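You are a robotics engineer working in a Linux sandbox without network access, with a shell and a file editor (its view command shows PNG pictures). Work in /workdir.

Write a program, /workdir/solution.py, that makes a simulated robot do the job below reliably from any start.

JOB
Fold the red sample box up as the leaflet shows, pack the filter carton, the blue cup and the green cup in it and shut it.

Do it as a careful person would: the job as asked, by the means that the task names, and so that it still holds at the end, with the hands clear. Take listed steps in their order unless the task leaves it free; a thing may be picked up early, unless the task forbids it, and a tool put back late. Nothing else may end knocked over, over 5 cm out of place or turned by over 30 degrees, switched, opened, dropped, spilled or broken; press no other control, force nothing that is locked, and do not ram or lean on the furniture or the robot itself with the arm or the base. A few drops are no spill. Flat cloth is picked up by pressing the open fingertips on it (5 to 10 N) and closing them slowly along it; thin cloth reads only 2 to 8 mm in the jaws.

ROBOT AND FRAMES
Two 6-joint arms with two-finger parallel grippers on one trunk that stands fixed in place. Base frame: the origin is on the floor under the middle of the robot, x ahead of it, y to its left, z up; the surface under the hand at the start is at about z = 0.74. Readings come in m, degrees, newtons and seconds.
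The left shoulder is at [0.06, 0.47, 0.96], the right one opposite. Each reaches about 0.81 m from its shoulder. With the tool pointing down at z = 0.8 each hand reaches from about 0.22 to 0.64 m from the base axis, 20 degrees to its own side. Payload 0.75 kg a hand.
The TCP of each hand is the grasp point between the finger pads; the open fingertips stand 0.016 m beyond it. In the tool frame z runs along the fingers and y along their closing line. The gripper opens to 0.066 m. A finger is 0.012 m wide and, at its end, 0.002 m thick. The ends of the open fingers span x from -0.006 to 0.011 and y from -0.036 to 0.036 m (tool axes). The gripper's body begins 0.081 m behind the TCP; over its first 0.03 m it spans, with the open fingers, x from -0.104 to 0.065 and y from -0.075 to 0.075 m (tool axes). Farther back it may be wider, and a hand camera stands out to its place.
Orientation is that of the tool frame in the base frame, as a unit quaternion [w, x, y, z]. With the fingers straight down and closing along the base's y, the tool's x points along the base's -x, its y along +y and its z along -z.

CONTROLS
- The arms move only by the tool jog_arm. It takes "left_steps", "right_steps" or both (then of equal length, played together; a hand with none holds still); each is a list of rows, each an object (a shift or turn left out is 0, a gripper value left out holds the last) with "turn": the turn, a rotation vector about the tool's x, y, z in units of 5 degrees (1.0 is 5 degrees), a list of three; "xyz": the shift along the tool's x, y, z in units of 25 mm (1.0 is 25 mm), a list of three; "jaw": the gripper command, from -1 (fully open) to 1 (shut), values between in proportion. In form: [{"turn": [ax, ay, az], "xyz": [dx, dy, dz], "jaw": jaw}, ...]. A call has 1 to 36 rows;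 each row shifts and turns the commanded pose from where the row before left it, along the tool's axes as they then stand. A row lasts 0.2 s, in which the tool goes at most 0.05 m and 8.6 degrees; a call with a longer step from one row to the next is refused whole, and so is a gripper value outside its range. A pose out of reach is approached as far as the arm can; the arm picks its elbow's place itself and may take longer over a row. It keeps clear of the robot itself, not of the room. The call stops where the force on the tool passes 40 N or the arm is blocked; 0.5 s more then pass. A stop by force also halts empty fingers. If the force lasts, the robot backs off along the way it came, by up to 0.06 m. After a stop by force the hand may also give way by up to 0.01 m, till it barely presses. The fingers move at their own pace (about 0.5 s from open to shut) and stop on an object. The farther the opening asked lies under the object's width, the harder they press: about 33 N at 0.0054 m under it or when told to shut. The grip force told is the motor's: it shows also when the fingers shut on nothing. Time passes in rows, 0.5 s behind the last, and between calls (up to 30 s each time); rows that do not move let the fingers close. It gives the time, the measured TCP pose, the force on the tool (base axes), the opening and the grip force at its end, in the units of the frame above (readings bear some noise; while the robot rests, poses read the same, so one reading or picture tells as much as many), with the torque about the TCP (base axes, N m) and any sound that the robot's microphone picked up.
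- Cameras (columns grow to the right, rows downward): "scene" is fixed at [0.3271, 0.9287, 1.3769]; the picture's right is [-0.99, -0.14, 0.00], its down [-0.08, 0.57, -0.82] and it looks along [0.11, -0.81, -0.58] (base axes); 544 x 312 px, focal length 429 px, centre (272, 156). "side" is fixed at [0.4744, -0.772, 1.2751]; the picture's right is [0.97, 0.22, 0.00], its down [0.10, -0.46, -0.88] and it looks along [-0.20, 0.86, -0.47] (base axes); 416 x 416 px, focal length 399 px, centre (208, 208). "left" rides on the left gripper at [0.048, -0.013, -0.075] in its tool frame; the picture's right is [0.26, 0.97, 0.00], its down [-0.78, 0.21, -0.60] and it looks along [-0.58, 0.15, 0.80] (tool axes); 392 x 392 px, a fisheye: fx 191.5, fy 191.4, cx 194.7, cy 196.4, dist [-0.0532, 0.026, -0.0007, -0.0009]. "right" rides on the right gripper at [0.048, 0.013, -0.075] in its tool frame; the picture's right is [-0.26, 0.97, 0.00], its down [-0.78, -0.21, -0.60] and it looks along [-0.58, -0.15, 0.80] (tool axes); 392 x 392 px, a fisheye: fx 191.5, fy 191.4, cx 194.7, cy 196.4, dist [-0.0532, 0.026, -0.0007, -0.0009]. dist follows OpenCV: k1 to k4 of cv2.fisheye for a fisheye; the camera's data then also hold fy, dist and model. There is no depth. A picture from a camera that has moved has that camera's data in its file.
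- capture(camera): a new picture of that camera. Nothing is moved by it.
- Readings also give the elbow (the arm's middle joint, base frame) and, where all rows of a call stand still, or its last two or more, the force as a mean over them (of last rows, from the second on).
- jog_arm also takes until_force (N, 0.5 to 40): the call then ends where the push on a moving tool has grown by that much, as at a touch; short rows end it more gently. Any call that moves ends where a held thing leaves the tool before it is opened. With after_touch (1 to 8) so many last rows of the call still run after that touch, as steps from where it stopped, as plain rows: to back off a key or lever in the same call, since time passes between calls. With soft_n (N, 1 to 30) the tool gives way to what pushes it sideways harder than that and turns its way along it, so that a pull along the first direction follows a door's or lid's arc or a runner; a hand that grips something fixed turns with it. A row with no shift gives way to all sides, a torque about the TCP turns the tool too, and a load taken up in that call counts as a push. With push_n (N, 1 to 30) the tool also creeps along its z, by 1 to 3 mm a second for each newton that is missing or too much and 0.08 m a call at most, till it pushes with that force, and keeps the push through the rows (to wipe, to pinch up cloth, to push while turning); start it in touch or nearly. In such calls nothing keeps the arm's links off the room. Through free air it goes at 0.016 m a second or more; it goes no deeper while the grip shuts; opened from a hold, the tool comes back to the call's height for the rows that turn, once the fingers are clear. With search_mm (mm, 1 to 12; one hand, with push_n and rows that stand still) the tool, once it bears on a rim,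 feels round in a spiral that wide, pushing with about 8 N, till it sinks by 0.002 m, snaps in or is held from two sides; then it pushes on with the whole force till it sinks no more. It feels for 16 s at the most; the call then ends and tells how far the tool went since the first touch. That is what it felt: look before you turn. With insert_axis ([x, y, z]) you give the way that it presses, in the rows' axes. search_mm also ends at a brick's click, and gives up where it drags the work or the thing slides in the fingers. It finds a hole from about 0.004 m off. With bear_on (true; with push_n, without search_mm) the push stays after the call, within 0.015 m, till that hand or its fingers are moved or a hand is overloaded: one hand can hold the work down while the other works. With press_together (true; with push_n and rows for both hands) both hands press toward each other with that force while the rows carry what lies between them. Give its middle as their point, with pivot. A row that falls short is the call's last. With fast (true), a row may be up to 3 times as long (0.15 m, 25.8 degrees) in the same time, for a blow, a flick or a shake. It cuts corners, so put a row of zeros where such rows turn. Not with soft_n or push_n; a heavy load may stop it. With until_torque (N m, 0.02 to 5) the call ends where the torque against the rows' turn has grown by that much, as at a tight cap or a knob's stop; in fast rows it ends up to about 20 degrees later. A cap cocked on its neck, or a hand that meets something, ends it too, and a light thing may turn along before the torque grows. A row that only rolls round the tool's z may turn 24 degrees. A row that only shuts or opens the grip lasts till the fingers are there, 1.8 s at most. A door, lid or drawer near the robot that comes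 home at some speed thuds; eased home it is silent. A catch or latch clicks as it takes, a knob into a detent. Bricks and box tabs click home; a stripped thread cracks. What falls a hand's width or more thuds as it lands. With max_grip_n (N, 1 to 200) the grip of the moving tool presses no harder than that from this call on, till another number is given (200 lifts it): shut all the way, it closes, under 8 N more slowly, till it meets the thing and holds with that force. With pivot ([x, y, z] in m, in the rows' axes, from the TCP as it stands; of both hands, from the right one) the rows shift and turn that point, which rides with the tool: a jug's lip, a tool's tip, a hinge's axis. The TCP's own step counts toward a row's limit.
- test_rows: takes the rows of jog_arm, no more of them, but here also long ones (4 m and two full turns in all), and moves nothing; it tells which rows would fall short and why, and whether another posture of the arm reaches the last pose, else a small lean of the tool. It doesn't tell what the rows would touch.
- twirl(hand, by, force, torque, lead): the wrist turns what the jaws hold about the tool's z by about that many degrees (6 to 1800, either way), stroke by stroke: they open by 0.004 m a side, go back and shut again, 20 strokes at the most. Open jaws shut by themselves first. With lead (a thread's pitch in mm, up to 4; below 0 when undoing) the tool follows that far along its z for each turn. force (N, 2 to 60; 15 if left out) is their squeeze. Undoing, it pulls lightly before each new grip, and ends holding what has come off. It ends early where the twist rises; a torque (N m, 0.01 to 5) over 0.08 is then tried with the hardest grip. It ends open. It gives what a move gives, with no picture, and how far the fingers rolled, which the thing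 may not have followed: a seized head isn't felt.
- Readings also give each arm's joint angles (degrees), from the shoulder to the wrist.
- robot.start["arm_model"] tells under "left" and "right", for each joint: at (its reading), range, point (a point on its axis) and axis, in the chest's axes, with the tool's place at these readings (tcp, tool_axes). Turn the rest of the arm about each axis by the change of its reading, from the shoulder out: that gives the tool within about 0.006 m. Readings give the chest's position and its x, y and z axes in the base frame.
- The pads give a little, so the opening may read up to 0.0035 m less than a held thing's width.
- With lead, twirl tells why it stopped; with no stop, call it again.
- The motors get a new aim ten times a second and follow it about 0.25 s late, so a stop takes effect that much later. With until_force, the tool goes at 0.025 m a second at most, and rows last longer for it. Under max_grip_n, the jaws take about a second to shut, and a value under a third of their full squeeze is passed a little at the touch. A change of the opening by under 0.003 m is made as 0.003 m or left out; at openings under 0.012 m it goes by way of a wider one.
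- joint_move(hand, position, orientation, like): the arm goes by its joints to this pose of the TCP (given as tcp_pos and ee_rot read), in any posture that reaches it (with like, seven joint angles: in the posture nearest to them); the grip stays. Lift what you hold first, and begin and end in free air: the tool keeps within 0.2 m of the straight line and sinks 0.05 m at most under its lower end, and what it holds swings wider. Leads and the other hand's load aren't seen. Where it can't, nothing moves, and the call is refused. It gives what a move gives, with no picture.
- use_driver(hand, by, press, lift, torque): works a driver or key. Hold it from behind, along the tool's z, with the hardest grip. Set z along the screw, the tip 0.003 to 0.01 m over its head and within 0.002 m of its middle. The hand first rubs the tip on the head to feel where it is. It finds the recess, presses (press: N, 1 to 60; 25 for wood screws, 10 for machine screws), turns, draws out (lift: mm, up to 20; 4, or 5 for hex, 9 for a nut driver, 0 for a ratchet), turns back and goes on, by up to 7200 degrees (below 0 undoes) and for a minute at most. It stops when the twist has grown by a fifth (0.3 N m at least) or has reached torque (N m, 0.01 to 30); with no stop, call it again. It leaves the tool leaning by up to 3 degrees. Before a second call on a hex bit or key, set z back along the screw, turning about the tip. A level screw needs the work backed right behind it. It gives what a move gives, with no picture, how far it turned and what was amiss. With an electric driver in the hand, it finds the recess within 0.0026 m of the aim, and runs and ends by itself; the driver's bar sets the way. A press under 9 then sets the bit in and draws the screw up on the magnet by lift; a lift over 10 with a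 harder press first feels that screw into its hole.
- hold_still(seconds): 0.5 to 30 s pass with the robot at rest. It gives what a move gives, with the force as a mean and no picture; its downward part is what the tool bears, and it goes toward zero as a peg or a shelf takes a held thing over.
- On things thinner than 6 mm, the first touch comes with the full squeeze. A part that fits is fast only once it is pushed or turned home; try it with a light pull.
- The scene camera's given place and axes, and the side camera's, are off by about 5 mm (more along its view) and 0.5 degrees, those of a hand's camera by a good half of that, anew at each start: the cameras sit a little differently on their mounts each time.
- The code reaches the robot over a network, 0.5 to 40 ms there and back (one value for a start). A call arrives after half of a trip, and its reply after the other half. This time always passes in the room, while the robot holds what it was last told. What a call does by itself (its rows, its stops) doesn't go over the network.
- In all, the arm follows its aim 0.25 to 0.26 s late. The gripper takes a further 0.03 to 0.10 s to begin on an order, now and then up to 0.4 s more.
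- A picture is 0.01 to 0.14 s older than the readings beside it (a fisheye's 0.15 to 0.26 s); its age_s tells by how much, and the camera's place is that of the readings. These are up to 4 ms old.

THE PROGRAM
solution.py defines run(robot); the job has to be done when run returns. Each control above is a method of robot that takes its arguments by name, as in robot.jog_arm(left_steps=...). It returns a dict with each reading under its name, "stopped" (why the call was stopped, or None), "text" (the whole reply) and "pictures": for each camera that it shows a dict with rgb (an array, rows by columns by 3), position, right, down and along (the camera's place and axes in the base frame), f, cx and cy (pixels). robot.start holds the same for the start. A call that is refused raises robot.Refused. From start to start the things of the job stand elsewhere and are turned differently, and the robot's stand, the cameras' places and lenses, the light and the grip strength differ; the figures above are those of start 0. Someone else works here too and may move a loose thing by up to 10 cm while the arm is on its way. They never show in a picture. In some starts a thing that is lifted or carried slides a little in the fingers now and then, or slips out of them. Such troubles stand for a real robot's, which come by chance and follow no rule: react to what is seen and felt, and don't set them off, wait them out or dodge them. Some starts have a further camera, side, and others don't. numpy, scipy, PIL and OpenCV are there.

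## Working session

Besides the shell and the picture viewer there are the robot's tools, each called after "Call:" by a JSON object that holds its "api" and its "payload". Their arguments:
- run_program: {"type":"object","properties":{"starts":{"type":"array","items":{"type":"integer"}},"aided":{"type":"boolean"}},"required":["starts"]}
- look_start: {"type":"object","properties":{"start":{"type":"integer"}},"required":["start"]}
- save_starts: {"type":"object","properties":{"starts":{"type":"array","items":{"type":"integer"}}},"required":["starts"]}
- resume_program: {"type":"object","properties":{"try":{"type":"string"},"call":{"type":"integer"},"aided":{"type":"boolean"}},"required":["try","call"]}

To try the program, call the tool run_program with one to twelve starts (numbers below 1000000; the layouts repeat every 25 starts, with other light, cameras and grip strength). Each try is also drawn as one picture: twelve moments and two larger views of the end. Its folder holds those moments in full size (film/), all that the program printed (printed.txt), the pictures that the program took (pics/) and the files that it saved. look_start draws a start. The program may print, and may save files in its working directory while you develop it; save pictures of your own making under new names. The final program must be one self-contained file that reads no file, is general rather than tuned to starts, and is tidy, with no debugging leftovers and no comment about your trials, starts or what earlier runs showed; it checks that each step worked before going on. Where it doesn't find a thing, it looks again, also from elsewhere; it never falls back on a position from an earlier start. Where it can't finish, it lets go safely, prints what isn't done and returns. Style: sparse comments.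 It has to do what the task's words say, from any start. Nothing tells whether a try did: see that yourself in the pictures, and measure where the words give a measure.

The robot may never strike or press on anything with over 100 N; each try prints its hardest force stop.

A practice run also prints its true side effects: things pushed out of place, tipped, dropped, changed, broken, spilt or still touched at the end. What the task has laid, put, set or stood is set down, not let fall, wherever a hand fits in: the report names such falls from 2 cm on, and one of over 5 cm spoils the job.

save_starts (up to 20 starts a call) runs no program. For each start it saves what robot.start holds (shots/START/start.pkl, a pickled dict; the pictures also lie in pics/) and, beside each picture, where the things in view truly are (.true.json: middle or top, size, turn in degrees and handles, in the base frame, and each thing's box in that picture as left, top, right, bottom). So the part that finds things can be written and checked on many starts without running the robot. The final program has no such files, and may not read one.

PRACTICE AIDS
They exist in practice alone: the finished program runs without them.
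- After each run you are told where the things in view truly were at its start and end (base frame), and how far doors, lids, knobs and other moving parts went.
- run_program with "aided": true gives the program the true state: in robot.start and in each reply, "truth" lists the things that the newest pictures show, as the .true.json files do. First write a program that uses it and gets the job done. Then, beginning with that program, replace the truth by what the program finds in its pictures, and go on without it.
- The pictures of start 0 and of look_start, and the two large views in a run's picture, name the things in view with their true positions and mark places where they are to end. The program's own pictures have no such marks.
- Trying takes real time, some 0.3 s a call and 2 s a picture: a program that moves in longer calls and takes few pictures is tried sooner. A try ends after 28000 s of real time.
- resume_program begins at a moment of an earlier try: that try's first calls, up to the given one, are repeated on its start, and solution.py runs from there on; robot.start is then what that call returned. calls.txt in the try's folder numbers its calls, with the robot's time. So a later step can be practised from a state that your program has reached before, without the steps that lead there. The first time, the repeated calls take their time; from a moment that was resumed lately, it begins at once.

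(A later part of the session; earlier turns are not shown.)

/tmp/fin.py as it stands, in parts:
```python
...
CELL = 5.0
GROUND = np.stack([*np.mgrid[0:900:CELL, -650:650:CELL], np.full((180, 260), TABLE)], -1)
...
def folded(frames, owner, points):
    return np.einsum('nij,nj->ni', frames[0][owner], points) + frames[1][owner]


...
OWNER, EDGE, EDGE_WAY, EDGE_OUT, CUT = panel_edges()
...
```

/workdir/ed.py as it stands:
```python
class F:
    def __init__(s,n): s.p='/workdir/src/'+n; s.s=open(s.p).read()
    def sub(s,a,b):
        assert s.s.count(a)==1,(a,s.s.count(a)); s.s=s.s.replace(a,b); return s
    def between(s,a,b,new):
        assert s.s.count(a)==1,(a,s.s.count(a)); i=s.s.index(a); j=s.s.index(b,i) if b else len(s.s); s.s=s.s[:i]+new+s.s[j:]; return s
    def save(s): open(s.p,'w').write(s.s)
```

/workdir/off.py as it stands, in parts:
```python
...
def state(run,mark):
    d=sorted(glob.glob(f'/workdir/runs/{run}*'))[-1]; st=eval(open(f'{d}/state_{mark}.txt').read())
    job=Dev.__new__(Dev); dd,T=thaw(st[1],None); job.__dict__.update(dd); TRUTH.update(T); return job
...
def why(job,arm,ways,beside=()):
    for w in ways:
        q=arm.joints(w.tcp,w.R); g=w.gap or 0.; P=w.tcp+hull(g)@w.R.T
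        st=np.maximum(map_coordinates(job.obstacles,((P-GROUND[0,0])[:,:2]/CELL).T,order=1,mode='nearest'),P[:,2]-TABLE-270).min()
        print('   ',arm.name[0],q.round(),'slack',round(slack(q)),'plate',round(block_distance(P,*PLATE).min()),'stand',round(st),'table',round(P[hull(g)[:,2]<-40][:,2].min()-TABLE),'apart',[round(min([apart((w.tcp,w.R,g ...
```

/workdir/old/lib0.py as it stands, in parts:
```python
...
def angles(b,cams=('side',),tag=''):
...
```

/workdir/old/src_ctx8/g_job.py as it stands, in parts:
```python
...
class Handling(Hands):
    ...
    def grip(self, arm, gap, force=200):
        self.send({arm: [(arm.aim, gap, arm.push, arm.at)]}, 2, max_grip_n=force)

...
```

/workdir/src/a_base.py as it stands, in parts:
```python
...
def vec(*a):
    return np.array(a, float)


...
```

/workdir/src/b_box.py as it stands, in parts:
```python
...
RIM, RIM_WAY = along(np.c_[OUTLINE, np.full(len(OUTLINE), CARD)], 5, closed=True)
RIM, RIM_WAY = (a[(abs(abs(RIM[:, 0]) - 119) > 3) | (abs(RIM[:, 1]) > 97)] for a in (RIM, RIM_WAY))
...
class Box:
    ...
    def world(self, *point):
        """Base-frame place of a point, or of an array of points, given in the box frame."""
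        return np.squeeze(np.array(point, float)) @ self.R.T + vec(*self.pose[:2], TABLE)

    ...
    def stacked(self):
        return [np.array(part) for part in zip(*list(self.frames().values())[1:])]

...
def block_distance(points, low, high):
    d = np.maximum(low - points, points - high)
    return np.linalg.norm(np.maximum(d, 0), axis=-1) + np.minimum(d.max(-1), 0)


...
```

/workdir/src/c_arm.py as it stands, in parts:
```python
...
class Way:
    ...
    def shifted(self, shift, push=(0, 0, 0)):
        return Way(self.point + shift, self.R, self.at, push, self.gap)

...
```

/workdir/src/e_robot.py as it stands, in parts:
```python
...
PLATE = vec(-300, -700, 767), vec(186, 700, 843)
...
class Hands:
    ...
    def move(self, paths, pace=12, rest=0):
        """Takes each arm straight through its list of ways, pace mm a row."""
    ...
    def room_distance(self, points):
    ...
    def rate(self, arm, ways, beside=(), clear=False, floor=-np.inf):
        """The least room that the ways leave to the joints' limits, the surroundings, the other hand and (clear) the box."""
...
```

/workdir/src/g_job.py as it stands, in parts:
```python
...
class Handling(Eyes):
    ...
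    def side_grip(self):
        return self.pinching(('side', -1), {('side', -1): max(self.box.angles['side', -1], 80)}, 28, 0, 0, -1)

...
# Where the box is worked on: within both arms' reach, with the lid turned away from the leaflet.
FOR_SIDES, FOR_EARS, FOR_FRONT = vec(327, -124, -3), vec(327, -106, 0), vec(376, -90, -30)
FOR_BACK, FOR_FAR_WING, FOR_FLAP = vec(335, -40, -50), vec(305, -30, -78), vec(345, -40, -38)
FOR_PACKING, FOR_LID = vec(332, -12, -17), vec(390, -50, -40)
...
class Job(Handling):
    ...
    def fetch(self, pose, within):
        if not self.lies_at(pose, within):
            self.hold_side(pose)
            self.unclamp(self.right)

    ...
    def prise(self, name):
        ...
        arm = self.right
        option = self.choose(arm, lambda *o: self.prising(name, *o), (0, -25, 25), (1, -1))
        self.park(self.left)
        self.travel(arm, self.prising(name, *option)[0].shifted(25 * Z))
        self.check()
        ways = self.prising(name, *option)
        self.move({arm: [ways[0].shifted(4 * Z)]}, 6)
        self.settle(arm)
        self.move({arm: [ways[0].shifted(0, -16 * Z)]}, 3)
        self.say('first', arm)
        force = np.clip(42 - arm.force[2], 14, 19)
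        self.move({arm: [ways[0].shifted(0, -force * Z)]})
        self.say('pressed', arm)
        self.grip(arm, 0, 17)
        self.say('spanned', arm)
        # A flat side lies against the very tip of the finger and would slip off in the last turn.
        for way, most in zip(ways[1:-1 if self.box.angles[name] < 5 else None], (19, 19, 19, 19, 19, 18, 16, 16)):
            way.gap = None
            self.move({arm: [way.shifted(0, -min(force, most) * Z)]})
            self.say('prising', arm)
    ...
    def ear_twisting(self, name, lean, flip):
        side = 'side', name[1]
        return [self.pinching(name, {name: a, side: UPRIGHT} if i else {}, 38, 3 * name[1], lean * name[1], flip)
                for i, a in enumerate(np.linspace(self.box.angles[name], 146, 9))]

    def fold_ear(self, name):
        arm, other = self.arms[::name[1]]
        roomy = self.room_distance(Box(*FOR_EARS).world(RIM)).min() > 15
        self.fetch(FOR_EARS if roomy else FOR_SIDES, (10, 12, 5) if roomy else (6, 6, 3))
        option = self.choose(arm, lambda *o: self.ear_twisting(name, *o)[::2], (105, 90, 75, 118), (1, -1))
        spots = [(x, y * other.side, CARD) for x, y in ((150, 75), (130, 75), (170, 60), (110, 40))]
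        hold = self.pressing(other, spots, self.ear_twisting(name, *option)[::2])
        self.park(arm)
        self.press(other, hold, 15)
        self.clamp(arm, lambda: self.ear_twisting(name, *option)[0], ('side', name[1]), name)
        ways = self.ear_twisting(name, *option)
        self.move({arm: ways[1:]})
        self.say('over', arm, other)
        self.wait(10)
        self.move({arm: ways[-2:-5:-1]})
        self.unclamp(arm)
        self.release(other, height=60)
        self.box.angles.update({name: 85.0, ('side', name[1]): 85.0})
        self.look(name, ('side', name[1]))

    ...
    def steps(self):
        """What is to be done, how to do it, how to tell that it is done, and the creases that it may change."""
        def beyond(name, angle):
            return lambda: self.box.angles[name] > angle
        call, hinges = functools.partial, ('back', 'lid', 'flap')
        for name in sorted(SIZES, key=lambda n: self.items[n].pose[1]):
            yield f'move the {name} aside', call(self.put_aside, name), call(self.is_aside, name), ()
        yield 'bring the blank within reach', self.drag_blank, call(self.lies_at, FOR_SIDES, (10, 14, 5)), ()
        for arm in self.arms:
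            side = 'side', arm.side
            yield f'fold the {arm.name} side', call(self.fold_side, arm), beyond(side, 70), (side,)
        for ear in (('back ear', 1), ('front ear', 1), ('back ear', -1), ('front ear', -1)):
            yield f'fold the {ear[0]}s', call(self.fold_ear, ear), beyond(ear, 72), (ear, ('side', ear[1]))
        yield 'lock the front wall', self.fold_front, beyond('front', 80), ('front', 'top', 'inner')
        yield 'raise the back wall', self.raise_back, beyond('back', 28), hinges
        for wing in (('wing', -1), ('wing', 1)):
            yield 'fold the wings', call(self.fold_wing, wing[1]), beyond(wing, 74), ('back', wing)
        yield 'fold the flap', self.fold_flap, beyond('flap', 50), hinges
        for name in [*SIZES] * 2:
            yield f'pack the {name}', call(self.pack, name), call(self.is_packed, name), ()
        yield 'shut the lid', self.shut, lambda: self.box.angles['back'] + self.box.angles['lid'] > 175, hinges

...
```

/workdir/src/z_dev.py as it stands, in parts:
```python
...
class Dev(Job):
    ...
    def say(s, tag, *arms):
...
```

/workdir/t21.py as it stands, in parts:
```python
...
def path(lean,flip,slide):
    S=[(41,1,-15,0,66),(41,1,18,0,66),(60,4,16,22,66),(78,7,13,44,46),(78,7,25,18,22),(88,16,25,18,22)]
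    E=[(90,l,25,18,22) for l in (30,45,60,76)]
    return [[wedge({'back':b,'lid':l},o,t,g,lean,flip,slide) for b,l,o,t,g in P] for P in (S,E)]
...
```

View /workdir/runs/091_start40/film.png

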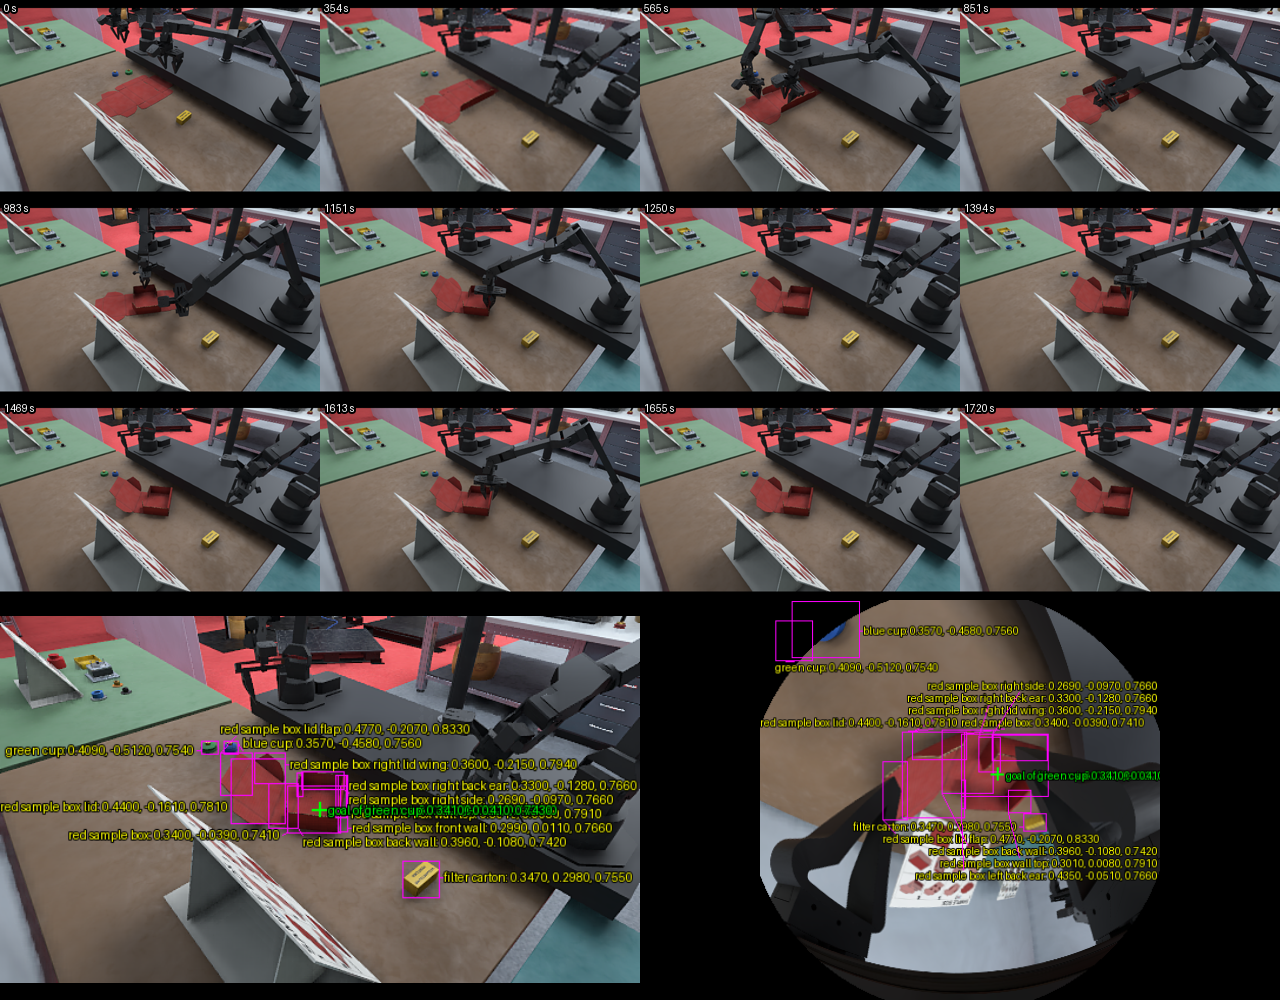

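```bash
cd /workdir; cat off.py; cat src/d_map.py; for d in runs/08[78]_start* runs/091_start*; do echo "$(basename $d): $(for s in 6 7 8 9; do ./S $(basename $d) $s '^choice' | sed -E 's/choice //; s/eft//; s/ight//' | tr '\n' ' '; echo -n '| '; done)"; done | cut -c1-250
```

```text
"""offline: load a marked state without a robot"""
import glob,sys,os
os.chdir('/tmp')
for f in sorted(glob.glob('/workdir/src/[a-z]_*.py')): exec(compile(open(f).read(),f,'exec'))
def state(run,mark):
    d=sorted(glob.glob(f'/workdir/runs/{run}*'))[-1]; st=eval(open(f'{d}/state_{mark}.txt').read())
    job=Dev.__new__(Dev); dd,T=thaw(st[1],None); job.__dict__.update(dd); TRUTH.update(T); return job
np.set_printoptions(precision=1,suppress=True,linewidth=200)
def why(job,arm,ways,beside=()):
    for w in ways:
        q=arm.joints(w.tcp,w.R); g=w.gap or 0.; P=w.tcp+hull(g)@w.R.T
        st=np.maximum(map_coordinates(job.obstacles,((P-GROUND[0,0])[:,:2]/CELL).T,order=1,mode='nearest'),P[:,2]-TABLE-270).min()
        print('   ',arm.name[0],q.round(),'slack',round(slack(q)),'plate',round(block_distance(P,*PLATE).min()),'stand',round(st),'table',round(P[hull(g)[:,2]<-40][:,2].min()-TABLE),'apart',[round(min([apart((w.tcp,w.R,g),(b.tcp,b.R,b.gap or 0.)) for b in beside],default=99))])


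# ---------------------------------------------------------------- the table from above

CELL = 5.0
GROUND = np.stack([*np.mgrid[0:900:CELL, -650:650:CELL], np.full((180, 260), TABLE)], -1)


def ground_view(camera):
    """The picture laid on the table's plane, and where it shows that plane rather than the dark robot."""
    pixels = camera.project(GROUND).astype(np.float32)
    rgb = cv2.remap(cv2.GaussianBlur(camera.rgb, (0, 0), 0.8), pixels[..., 0], pixels[..., 1], cv2.INTER_LINEAR)
    shown = camera.covers(pixels)
    middle = shown & (abs(GROUND[..., 0] - 450) < 200) & (abs(GROUND[..., 1] + 50) < 350)
    if middle.sum() < 100:
        return rgb, shown & False
    return rgb, shown & (rgb.max(2) > 0.5 * np.percentile(rgb.max(2)[middle], 70))


def tints(rgb):
    """Red over green and green over blue, as logarithms."""
    f = np.log(rgb.astype(np.float32) + 8)
    return f[..., :2] - f[..., 1:]


def map_obstacles(cameras, box, items):
    """For each cell, the distance to whatever large thing no picture shows to be bare table."""
    beside = box.distance(GROUND)
    free = (beside < 12) | (GROUND[..., 0] < 290) | (GROUND[..., 1] > 430) | (GROUND[..., 1] < -300)
    for item in items:
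        free |= item.distance(GROUND) < 20
    near = np.zeros_like(free)
    for camera in sorted(cameras, key=lambda c: c.dist is None):
        rgb, shown = ground_view(camera)
        ring = shown & (beside > 20) & (beside < 120) & (GROUND[..., 0] > 260)
        if ring.sum() > 300:
            like = np.linalg.norm(tints(rgb) - np.median(tints(rgb)[ring], 0), axis=-1) < 0.09
            free |= binary_opening(like & shown, np.ones((4, 4))) & ~(near & (camera.dist is None))
            near |= shown & (camera.dist is not None)
    patches = label(binary_opening(~free, np.ones((3, 3))))[0]
    return distance_transform_edt((patches == 0) | (np.bincount(patches.ravel()) < 400)[patches]) * CELL
087_start1: l [105,-1] 6.4 r [(130,-75,3.0),-75,45,0] 4.5 | l [90,1] 11.1 r [(110,-10,3.0),-100,35,-90] 6.4 | r [105,1] 30 l [(130,75,3.0),-75,35,90] 12.9 | r [90,-1] 10.3 l [(130,75,3.0),-75,35,0] 12.1 | 
087_start10: l [105,-1] 5.7 r [(130,-75,3.0),-75,45,0] 4.6 | | | | 
087_start33: l [105,-1] 7.4 r [(130,-75,3.0),-75,45,0] 4.5 | l [90,1] 11.6 r [(110,-10,3.0),-100,35,-90] 8.5 | | | 
087_start34: l [105,-1] 5.8 r [(130,-75,3.0),-75,45,0] 4.5 l [105,-1] 7.1 r [(130,-75,3.0),-75,45,0] 4.4 l [105,-1] 6.1 r [(130,-75,3.0),-75,45,0] 4.3 | l [90,1] 7.9 r [(110,-10,3.0),-100,35,-90] 8.2 | r [90,1] 29 l [(130,75,3.0),-75,45,-90] 1.2 | r 
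087_start38: l [105,-1] 8.0 r [(130,-75,3.0),-75,45,0] 4.5 l [105,-1] 10.2 r [(130,-75,3.0),-75,45,0] 4.6 | l [90,1] 8.9 r [(110,-10,3.0),-100,35,-90] 8.2 | r [90,1] 29 l [(130,75,3.0),-75,45,-90] 1.2 | r [90,-1] 10.1 l [(130,75,3.0),-75,35,0] 14.5 |
087_start4: l [105,-1] 8.0 r [(130,-75,3.0),-75,45,0] 4.5 l [105,-1] 8.3 r [(130,-75,3.0),-75,45,0] 4.4 | l [90,1] 8.7 r [(110,-10,3.0),-100,35,-90] 7.3 | r [90,1] 29 l [(130,75,3.0),-75,45,-90] 1.2 | r [90,-1] 6.0 l [(130,75,3.0),-75,35,0] 15.3 | 
087_start43: l [105,-1] 5.6 r [(130,-75,3.0),-75,45,0] 4.5 | l [90,1] 10.8 r [(110,-10,3.0),-100,35,-90] 8.3 | r [90,1] 29 l [(130,75,3.0),-75,45,-90] 1.2 | r [105,-1] 4.1 l [(130,75,3.0),-75,45,0] 13.9 | 
087_start7: l [105,-1] 8.2 r [(130,-75,3.0),-75,45,0] 4.5 | l [105,1] 13.6 r [(110,-10,3.0),-75,15,0] 27 | | | 
088_start1: l [105,-1] 6.4 r [(150,-75,3.0),-100,15,-90] 25 | l [90,1] 10.9 r [(170,-60,3.0),-50,15,0] 28 | r [105,1] 29.6 l [(150,75,3.0),-50,35,0] 16.2 | r [90,-1] 10.1 l [(150,75,3.0),-50,35,0] 16.1 | 
088_start10: l [105,-1] 5.6 r [(150,-75,3.0),-100,15,-90] 25 | l [90,1] 9.4 r [(170,-60,3.0),-50,15,0] 28 | r [105,1] 29.7 l [(150,75,3.0),-50,35,90] 11.7 | r [90,-1] 9.3 l [(130,75,3.0),-50,25,0] 11.9 | 
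088_start33: l [105,-1] 6.3 r [(150,-75,3.0),-100,15,-90] 25 | l [90,1] 11.6 r [(170,-60,3.0),-50,15,0] 28 | r [105,1] 29.9 l [(150,75,3.0),-50,35,0] 17.2 | r [90,-1] 10.6 l [(150,75,3.0),-50,35,0] 16.3 | 
088_start38: l [105,-1] 8.7 r [(150,-75,3.0),-100,15,-90] 25 | l [90,1] 10.3 r [(170,-60,3.0),-50,15,0] 28 | r [90,1] 29 l [(150,75,3.0),-50,25,-90] 5.9 | r [90,-1] 9.1 l [(130,75,3.0),-75,35,0] 16.8 | 
088_start43: l [105,-1] 4.7 r [(150,-75,3.0),-100,15,-90] 25 | l [90,1] 11.1 r [(170,-60,3.0),-50,15,0] 28 | r [90,1] 29 l [(150,75,3.0),-50,25,-90] 5.5 | r [90,-1] 10.2 l [(130,75,3.0),-75,45,0] 15.8 | 
088_start7: l [105,-1] 9.2 r [(150,-75,3.0),-100,15,-90] 25 | l [90,1] 10.8 r [(170,-60,3.0),-50,15,0] 28 | r [105,1] 29.7 l [(130,75,3.0),-75,35,90] 16.7 | r [90,-1] 10.2 l [(130,75,3.0),-75,35,0] 16.4 | 
091_start12: l [105,-1] 8.3 r [(150,-75,3.0),-100,15,-90] 25 | l [90,1] 11.2 r [(170,-60,3.0),-50,15,0] 28 | r [105,1] 30 l [(130,75,3.0),-75,35,90] 15.9 | r [105,-1] 10.7 l [(130,75,3.0),-75,35,0] 15.8 | 
091_start25: l [105,-1] 5.1 r [(150,-75,3.0),-100,15,-90] 25 | l [90,1] 9.6 r [(170,-60,3.0),-50,15,0] 28 | r [90,1] 29 l [(150,75,3.0),-50,25,-90] 6.2 | r [90,-1] 9.8 l [(150,75,3.0),-50,35,0] 16.5 | 
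091_start28: l [105,-1] 9.1 r [(150,-75,3.0),-100,15,-90] 25 | l [90,1] 11.1 r [(170,-60,3.0),-50,15,0] 28 | r [90,1] 29 l [(150,75,3.0),-50,25,-90] 6.1 | r [90,-1] 10.3 l [(130,75,3.0),-75,35,0] 16.5 | 
091_start39: l [105,-1] 7.4 r [(150,-75,3.0),-100,15,-90] 25 | l [90,1] 11.2 r [(170,-60,3.0),-50,15,0] 28 | r [90,1] 29 l [(150,75,3.0),-50,25,-90] 5.9 | r [90,-1] 10.2 l [(130,75,3.0),-75,35,0] 15.6 | 
091_start40: l [105,-1] -21.0 r [(150,-75,3.0),-100,15,-90] 25 l [105,-1] -18.7 r [(170,-60,3.0),-75,15,0] 27 | l [105,1] 12.8 r [(170,-60,3.0),-50,15,0] 28 | r [90,1] 29 l [(150,75,3.0),-75,45,90] 4.6 | r [90,-1] 6.1 l [(130,75,3.0),-50,35,0] 11.4 |
091_start41: l [105,-1] 8.4 r [(150,-75,3.0),-100,15,-90] 25 | l [90,1] 11.2 r [(170,-60,3.0),-50,15,0] 28 | r [105,1] 29.8 l [(130,75,3.0),-75,35,90] 15.6 | r [90,-1] 10.2 l [(150,75,3.0),-50,35,0] 15.4 | 
091_start42: l [105,-1] 4.6 r [(150,-75,3.0),-100,15,-90] 25 | l [90,1] 11.2 r [(170,-60,3.0),-50,15,0] 28 | r [90,1] 29 l [(150,75,3.0),-50,25,-90] 5.4 | r [90,-1] 10.3 l [(130,75,3.0),-75,45,0] 15.9 | 
091_start6: l [105,-1] 7.0 r [(150,-75,3.0),-100,15,-90] 25 | l [90,1] 11.2 r [(170,-60,3.0),-50,15,0] 28 | r [90,1] 29 l [(150,75,3.0),-50,25,-90] 5.7 | r [90,-1] 10.1 l [(130,75,3.0),-75,45,0] 16.8 | 
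```

```bash
cd /workdir; cat > t57.py <<'EOF'
from off import *
import sys
sys.path.insert(0,'/workdir')
for run in ('091_start40','091_start25'):
    job=state(run,6); print(run, job.box.pose, [ (n,i.pose) for n,i in job.items.items()])
    print('roomy', job.room_distance(Box(*FOR_EARS).world(RIM)).min())
    for pose in (FOR_SIDES, FOR_EARS):
        job.box.pose=pose.copy(); name=('back ear',1); job.box.angles[name]=0
        for lean in (105,118,90):
            print(pose, lean); why(job, job.left, job.ear_twisting(name,lean,-1)[::2])
        if run.endswith('25'): break
    im=np.clip(job.obstacles*2,0,255).astype(np.uint8); im=cv2.cvtColor(cv2.resize(im,None,fx=3,fy=3),cv2.COLOR_GRAY2BGR)
    for P,c in ((Box(*FOR_EARS).world(RIM),(0,0,255)),(Box(*FOR_SIDES).world(RIM),(0,255,0))):
        for p in P: cv2.circle(im,(int((p[1]+650)/5*3),int(p[0]/5*3)),1,c)
    cv2.imwrite(f'/tmp/ob_{run}.png',im)
a=[cv2.imread(f'/tmp/ob_{r}.png') for r in ('091_start40','091_start25')]
cv2.imwrite('/tmp/ob.png',np.hstack(a))
EOF
python3 t57.py; grep -n "leaflet" runs/091_start40/*.txt | head -3 | cut -c1-200; ls runs/091_start40 runs/091_start40/film
```

```text
091_start40 [ 333.8 -136.9   -1. ] [('filter carton', array([340.1, 300.1,  -0.2])), ('blue cup', array([ 356.5, -457.6,  -51.1])), ('green cup', array([ 408.5, -509.8,  -50.6]))]
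roomy 4.55793939239337
[ 327. -124.   -3.] 105
    l [-56.  56.  54.   8.  50. -59.] slack 8 plate 159 stand 49 table 77 apart [99]
    l [-57.  62.  41.   5.  58. -20.] slack 2 plate 152 stand 101 table 82 apart [99]
    l [-57.  62.  41.  -6.  58.  21.] slack 2 plate 131 stand 105 table 82 apart [99]
    l [-56.  65.  36. -14.  67.  60.] slack -1 plate 120 stand 116 table 82 apart [99]
    l [-56.  69.  27. -16.  80.  95.] slack -5 plate 105 stand 121 table 82 apart [99]
[ 327. -124.   -3.] 118
    l [-60.  52.  66.  28.  38. -78.] slack 12 plate 138 stand 82 table 68 apart [99]
    l [-59.  52.  64.  14.  32. -29.] slack 12 plate 136 stand 111 table 73 apart [99]
    l [-55.  53.  64. -18.  33.  32.] slack 11 plate 125 stand 107 table 73 apart [99]
    l [-52.  58.  52. -30.  54.  74.] slack 6 plate 128 stand 104 table 73 apart [99]
    l [-51.  76.  17. -28.  87.  98.] slack -15 plate 138 stand 75 table 73 apart [99]
[ 327. -124.   -3.] 90
    l [-52.  68.  28.  -6.  73. -48.] slack -4 plate 184 stand 17 table 84 apart [99]
    l [-56.  76.  12.  -0.  87. -17.] slack -20 plate 172 stand 85 table 89 apart [99]
    l [-58.  76.  12.  -0.  87.  17.] slack -20 plate 137 stand 105 table 90 apart [99]
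    l [-60.  76.  12.  -0.  87.  52.] slack -20 plate 111 stand 135 table 90 apart [99]
    l [-61.  68.  29.  -0.  79.  87.] slack -4 plate 67 stand 155 table 89 apart [99]
[ 327. -106.    0.] 105
    l [-55.  51.  64.  10.  45. -62.] slack 13 plate 153 stand 56 table 77 apart [99]
    l [-57.  56.  53.   6.  52. -23.] slack 8 plate 147 stand 87 table 82 apart [99]
    l [-56.  56.  54.  -6.  51.  19.] slack 8 plate 127 stand 105 table 82 apart [99]
    l [-55.  57.  51. -14.  59.  60.] slack 7 plate 116 stand 116 table 82 apart [99]
    l [-55.  60.  46. -16.  70.  95.] slack 4 plate 104 stand 122 table 82 apart [99]
[ 327. -106.    0.] 118
    l [-60.  48.  73.  31.  36. -83.] slack 16 plate 134 stand 89 table 68 apart [99]
    l [-58.  48.  72.  17.  29. -35.] slack 15 plate 131 stand 104 table 73 apart [99]
    l [-54.  48.  72. -18.  29.  31.] slack 15 plate 120 stand 107 table 73 apart [99]
    l [-51.  53.  63. -32.  48.  75.] slack 11 plate 122 stand 105 table 73 apart [99]
    l [-50.  63.  44. -29.  74. 103.] slack 1 plate 135 stand 81 table 73 apart [99]
[ 327. -106.    0.] 90
    l [-51.  59.  47.  -6.  63. -49.] slack 5 plate 179 stand 25 table 84 apart [99]
    l [-55.  76.  12.  -0.  87. -19.] slack -20 plate 168 stand 80 table 89 apart [99]
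    l [-57.  76.  12.  -0.  87.  15.] slack -20 plate 134 stand 102 table 90 apart [99]
    l [-60.  73.  18.  -0.  84.  49.] slack -14 plate 108 stand 129 table 90 apart [99]
    l [-60.  59.  45.  -0.  70.  85.] slack 5 plate 66 stand 155 table 89 apart [99]
091_start25 [ 333.9 -130.    -0.9] [('filter carton', array([340.2, 298.2,   0.1])), ('blue cup', array([ 409.6, -510.2,    4.6])), ('green cup', array([ 318.1, -507.7,   66. ]))]
roomy 24.0
[ 327. -124.   -3.] 105
    l [-55.  56.  55.   6.  54. -56.] slack 8 plate 159 stand 168 table 76 apart [99]
    l [-56.  63.  39.   3.  64. -18.] slack 1 plate 152 stand 215 table 82 apart [99]
    l [-55.  63.  39.  -7.  64.  23.] slack 1 plate 131 stand 225 table 82 apart [99]
    l [-55.  65.  35. -15.  73.  62.] slack -1 plate 120 stand 236 table 82 apart [99]
    l [-54.  70.  25. -16.  86.  96.] slack -7 plate 105 stand 244 table 82 apart [99]
[ 327. -124.   -3.] 118
    l [-59.  52.  66.  27.  42. -76.] slack 12 plate 139 stand 192 table 68 apart [99]
    l [-58.  53.  63.  13.  38. -27.] slack 11 plate 136 stand 223 table 73 apart [99]
    l [-54.  53.  63. -19.  39.  34.] slack 11 plate 125 stand 220 table 73 apart [99]
    l [-51.  59.  51. -31.  60.  76.] slack 5 plate 128 stand 202 table 73 apart [99]
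    l [-50.  79.  11. -29.  95.  98.] slack -21 plate 138 stand 196 table 73 apart [99]
[ 327. -124.   -3.] 90
    l [-50.  68.  30.  -8.  76. -46.] slack -4 plate 184 stand 143 table 83 apart [99]
    l [-55.  76.  11.  -1.  93. -15.] slack -21 plate 172 stand 208 table 89 apart [99]
    l [-57.  76.  11.  -1.  93.  19.] slack -21 plate 137 stand 235 table 90 apart [99]
    l [-59.  76.  11.  -1.  93.  53.] slack -21 plate 111 stand 267 table 90 apart [99]
    l [-60.  68.  27.  -1.  85.  89.] slack -5 plate 67 stand 280 table 89 apart [99]
runs/091_start40:
calls.txt
film
film.png
log.txt
pics
printed.txt
rec.pkl
solution.py
state_0.txt
state_1.txt
state_10.txt
state_11.txt
state_12.txt
state_2.txt
state_3.txt
state_4.txt
state_5.txt
state_6.txt
state_7.txt
state_8.txt
state_9.txt

runs/091_start40/film:
00_0s.png
01_354s.png
02_565s.png
03_851s.png
04_983s.png
05_1151s.png
06_1250s.png
07_1394s.png
08_1469s.png
09_1613s.png
10_1655s.png
11_1720s.png
```

View /tmp/ob.png

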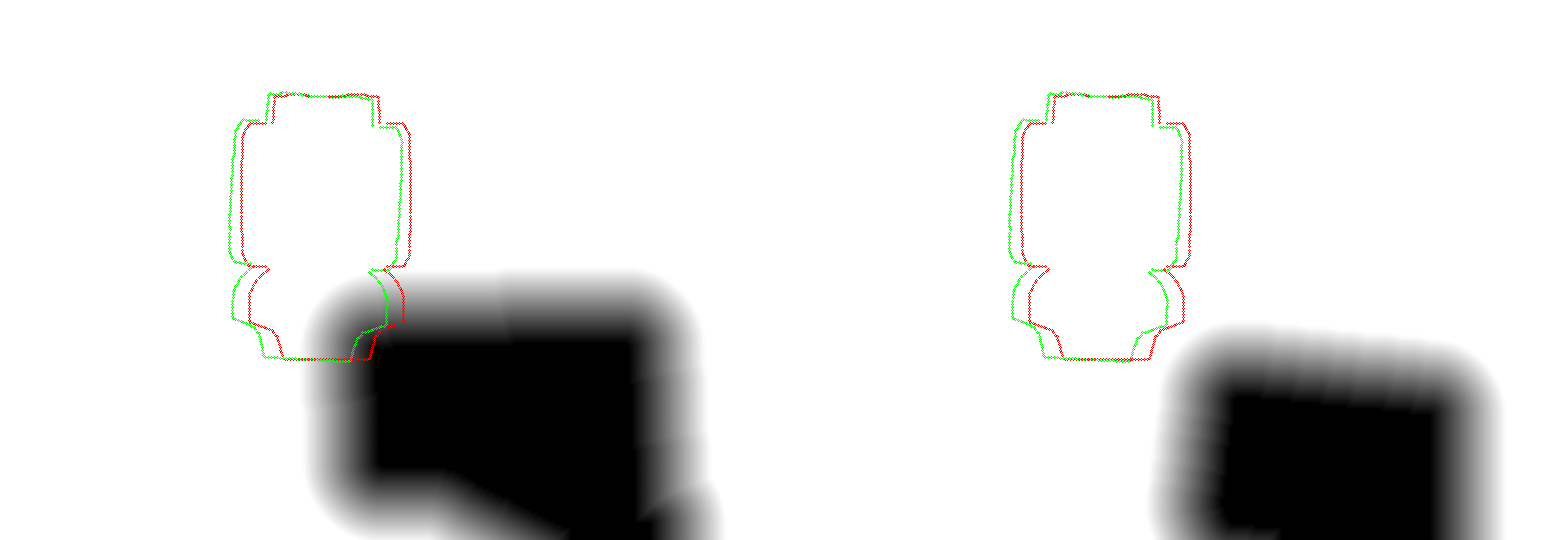

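```bash
cd /workdir; cat > t57.py <<'EOF'
from off import *
job=state('091_start40',6)
job.box.angles.update({('side',1):84,('side',-1):84})
for pose in [FOR_SIDES, FOR_EARS]+[vec(x,y,a) for x in (327,321) for y in (-106,-98,-90,-82) for a in (-4,-8,-12,-16)]:
    job.box.pose=pose.copy(); out=[]
    rim=job.box.world(RIM); st=map_coordinates(job.obstacles,((rim-GROUND[0,0])[:,:2]/CELL).T,order=1,mode='nearest').min()
    pl=block_distance(folded(job.box.stacked(),OWNER,EDGE),*PLATE).min()
    for name in (('back ear',1),('front ear',1),('back ear',-1),('front ear',-1)):
        arm=job.arms[::name[1]][0]
        out.append(max((round(job.rate(arm,job.ear_twisting(name,l,f)[::2])),l,f) for l in (105,90,75,118) for f in (1,-1)))
    print(pose,'stand',round(st),'plate',round(pl),out, round(job.rate(job.right,[job.side_grip()])))
EOF
python3 t57.py
```

```text
[ 327. -124.   -3.] stand 30 plate 16 [(-10, 105, -1), (12, 105, 1), (30, 90, 1), (6, 90, -1)] 30
[ 327. -106.    0.] stand 5 plate 20 [(9, 105, -1), (12, 90, 1), (30, 90, 1), (12, 90, -1)] 30
[ 327. -106.   -4.] stand 19 plate 14 [(3, 105, -1), (13, 105, 1), (30, 90, 1), (5, 105, -1)] 30
[ 327. -106.   -8.] stand 24 plate 8 [(-5, 105, -1), (19, 105, 1), (30, 90, 1), (5, 105, -1)] 30
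[ 327. -106.  -12.] stand 21 plate 3 [(-31, 105, -1), (22, 105, 1), (30, 90, 1), (5, 105, -1)] 30
[ 327. -106.  -16.] stand 24 plate -1 [(-41, 118, -1), (28, 105, 1), (30, 90, 1), (3, 105, -1)] 30
[327. -98.  -4.] stand 12 plate 14 [(7, 105, -1), (13, 105, 1), (30, 90, 1), (5, 105, -1)] 30
[327. -98.  -8.] stand 22 plate 8 [(1, 105, -1), (19, 105, 1), (30, 90, 1), (5, 105, -1)] 30
[327. -98. -12.] stand 20 plate 3 [(-8, 105, -1), (22, 105, 1), (30, 90, 1), (5, 105, -1)] 30
[327. -98. -16.] stand 19 plate -1 [(-41, 118, -1), (28, 105, 1), (30, 90, 1), (3, 105, -1)] 30
[327. -90.  -4.] stand 5 plate 14 [(11, 105, -1), (13, 105, 1), (30, 105, 1), (5, 105, -1)] 30
[327. -90.  -8.] stand 17 plate 8 [(6, 105, -1), (19, 105, 1), (30, 90, 1), (5, 105, -1)] 30
[327. -90. -12.] stand 19 plate 3 [(-1, 105, -1), (22, 105, 1), (30, 90, 1), (5, 105, -1)] 30
[327. -90. -16.] stand 16 plate -1 [(-13, 105, -1), (28, 105, 1), (30, 90, 1), (3, 105, -1)] 30
[327. -82.  -4.] stand 0 plate 14 [(15, 105, -1), (13, 105, 1), (30, 105, 1), (5, 105, -1)] 30
[327. -82.  -8.] stand 12 plate 8 [(10, 105, -1), (19, 105, 1), (30, 90, 1), (5, 105, -1)] 30
[327. -82. -12.] stand 18 plate 3 [(4, 105, -1), (22, 105, 1), (30, 90, 1), (5, 105, -1)] 30
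[327. -82. -16.] stand 16 plate -1 [(-4, 105, -1), (28, 105, 1), (30, 90, 1), (3, 105, -1)] 30
[ 321. -106.   -4.] stand 21 plate 8 [(5, 105, -1), (11, 90, 1), (30, 90, 1), (5, 105, -1)] 30
[ 321. -106.   -8.] stand 30 plate 2 [(-2, 105, -1), (13, 105, 1), (30, 90, 1), (5, 105, -1)] 30
[ 321. -106.  -12.] stand 27 plate -3 [(-14, 105, -1), (19, 105, 1), (30, 90, 1), (3, 105, -1)] 30
[ 321. -106.  -16.] stand 28 plate -7 [(-41, 118, -1), (23, 105, 1), (30, 90, 1), (-3, 105, -1)] 30
[321. -98.  -4.] stand 14 plate 8 [(9, 105, -1), (11, 90, 1), (30, 90, 1), (5, 105, -1)] 30
[321. -98.  -8.] stand 27 plate 2 [(3, 105, -1), (13, 105, 1), (30, 90, 1), (5, 105, -1)] 30
[321. -98. -12.] stand 26 plate -3 [(-4, 105, -1), (19, 105, 1), (30, 90, 1), (3, 105, -1)] 30
[321. -98. -16.] stand 24 plate -7 [(-24, 105, -1), (23, 105, 1), (30, 90, 1), (-3, 105, -1)] 30
[321. -90.  -4.] stand 7 plate 8 [(13, 105, -1), (11, 90, 1), (30, 90, 1), (5, 105, -1)] 30
[321. -90.  -8.] stand 22 plate 2 [(8, 105, -1), (13, 105, 1), (30, 90, 1), (5, 105, -1)] 30
[321. -90. -12.] stand 25 plate -3 [(2, 105, -1), (19, 105, 1), (30, 90, 1), (3, 105, -1)] 30
[321. -90. -16.] stand 22 plate -7 [(-7, 105, -1), (23, 105, 1), (30, 90, 1), (-3, 105, -1)] 30
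[321. -82.  -4.] stand 0 plate 8 [(17, 105, -1), (11, 90, 1), (30, 105, 1), (5, 105, -1)] 30
[321. -82.  -8.] stand 14 plate 2 [(12, 105, -1), (13, 105, 1), (30, 90, 1), (5, 105, -1)] 30
[321. -82. -12.] stand 23 plate -3 [(6, 105, -1), (19, 105, 1), (30, 90, 1), (3, 105, -1)] 30
[321. -82. -16.] stand 22 plate -7 [(-1, 105, -1), (23, 105, 1), (30, 90, 1), (-3, 105, -1)] 30
```

```bash
cd /workdir; ./P 091 | grep S5; grep -A1 -B3 -m1 "^STOP" runs/091_start28/log.txt runs/091_start40/log.txt -h | cut -c1-170
```

```text
art12 S5 22 26 25 23w48(1) 22w48(2) 22w48(4) 23w48(7) 19w46(11) 17w46(16) 16w46(24) => sR=7(9)
art12 S5 26 25 22 23w47(10) 20w46(12) 20w46(13) 20w46(16) 19w46(21) 20w46(26) 18w45(35) 15w44(50) => sR=23(26)
art25 S5 27 23 20 19w48(1) 18w48(2) 18w48(4) 17w48(7) 18w46(11) 16w46(16) 15w46(25) => sR=7(9)
art25 S5 25 26 23 23w47(10) 23w47(11) 21w47(13) 20w47(16) 18w46(21) 19w46(26) 15w45(34) 16w45(50) => sR=23(26)
art28 S5 23 26 24 24w50(1) 21w50(2) 21w50(4) 22w50(7) 20w50(11) 18w46(15) 14w46(24) => sR=7(9)
art28 S5 24 24 STOP stopped in row 1 (right hand): the  TROUBLE stopped in row 1 (right hand): t
art28 S5 26 26 27 22w49(10) 23w49(11) 22w49(13) 23w49(16) 22w49(21) 20w45(26) 18w45(35) 15w45(50) => sR=28(26)
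art39 S5 22 27 23 20w50(1) 22w48(2) 21w48(4) 19w48(7) 19w47(11) 18w46(16) 15w46(25) => sR=8(9)
art39 S5 26 23 22 21w49(11) 20w49(12) 19w49(14) 20w48(17) 20w46(21) 18w46(26) 16w45(35) 14w44(50) => sR=25(26)
art40 S5 29 28 STOP stopped in row 1 (right hand): the  TROUBLE stopped in row 1 (right hand): t
art40 S5 23 26 26 21w50(1) 21w50(2) 21w50(4) 22w50(7) 21w49(12) 21w45(16) 15w45(24) => sR=7(9)
art40 S5 28 26 27 24w48(10) 24w48(11) 24w48(13) 22w48(16) 19w46(20) 19w46(25) 18w45(35) 15w44(50) => sR=23(26)
art41 S5 24 26 25 22w49(1) 25w49(2) 22w48(4) 23w48(7) 20w48(11) 20w48(16) 16w46(25) => sR=9(10)
art41 S5 24 29 28 26w48(10) 24w48(12) 21w48(14) 23w48(17) 21w48(21) 19w46(26) 16w45(35) 15w45(51) => sR=28(26)
art42 S5 27 23 22 24w48(1) 20w48(2) 21w48(4) 20w48(7) 20w46(11) 18w46(16) 15w46(25) => sR=8(9)
art42 S5 28 27 22 24w46(10) 22w46(11) 23w46(13) 21w46(16) 22w46(20) 18w45(26) 18w45(35) 13w44(50) => sR=25(27)
art6 S5 25 26 24 20w50(1) 21w50(2) 21w50(4) 20w49(7) 19w49(11) 18w48(17) 16w46(26) => sR=9(10)
art6 S5 27 26 28 21w48(10) 20w48(12) 20w48(14) 20w48(17) 20w48(21) 19w46(26) 18w45(36) 15w44(51) => sR=26(26)
[368] look prise d=0 err [-1.0, 0.0, -0.7]
[374] first r aim [-0.0, -87.2, 3.0] err [0.1, 0.1, 0.1] F [-5.0, -4.0, 24.0] w 55.5 
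[375] pressed r aim [-0.0, -87.2, 3.0] err [0.2, 0.1, 0.1] F [-6.0, -5.0, 24.0] w 55.5 
STOP stopped in row 1 (right hand): the force on the tool passed its limit at 40 N (the readings are from after the stop); the commanded pose is now the me
TROUBLE stopped in row 1 (right hand): the force on the tool passed its limit at 40 N (the readings are from after the stop); the commanded pose is now the measured one
--
[317] look prise d=2 err [-1.2, -0.7, -0.2]
[321] first r aim [0.0, -87.2, 3.0] err [-1.0, -0.3, 0.8] F [2.0, -0.0, 29.0] w 56.1 
[322] pressed r aim [0.0, -87.2, 3.0] err [-1.0, -0.3, 0.8] F [-2.0, -1.0, 28.0] w 56.1 
STOP stopped in row 1 (right hand): the force on the tool passed its limit at 40 N (the readings are from after the stop); the commanded pose is now the me
TROUBLE stopped in row 1 (right hand): the force on the tool passed its limit at 40 N (the readings are from after the stop); the commanded pose is now the measured one
```

```bash
cd /workdir; cat > /tmp/e.py <<'EOF'
import sys; sys.path.insert(0,'/workdir')
from ed import F
f = F('g_job.py')
f.sub("""        self.move({arm: [ways[0].shifted(0, -16 * Z)]}, 3)
        self.say('first', arm)
        force = np.clip(42 - arm.force[2], 14, 19)
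""", """        self.move({arm: [ways[0].shifted(0, -12 * Z)]}, 3)
        self.say('first', arm)
        force = np.clip(40 - arm.force[2], 14, 19)
        self.grip(arm, 0, 9)
        self.say('prising', arm)
        ways[0].gap = None
""")
f.sub("""FOR_SIDES, FOR_EARS, FOR_FRONT = vec(327, -124, -3), vec(327, -106, 0), vec(376, -90, -30)
""", """FOR_SIDES, FOR_FRONT = vec(327, -124, -3), vec(376, -90, -30)
FOR_EARS = vec(327, -106, 0), vec(326, -100, -4), vec(326, -88, -8), vec(326, -78, -11)
""")
f.sub("""        roomy = self.room_distance(Box(*FOR_EARS).world(RIM)).min() > 15
        self.fetch(FOR_EARS if roomy else FOR_SIDES, (10, 12, 5) if roomy else (6, 6, 3))
""", """        self.fetch(max(FOR_EARS, key=lambda pose: min(13, self.room_distance(Box(*pose).world(RIM)).min())), (7, 8, 3))
""")
f.sub("beyond(ear, 72)", "beyond(ear, 79)")
f.save()
EOF
python3 /tmp/e.py; ./go 9
```

```text
(no output)
```

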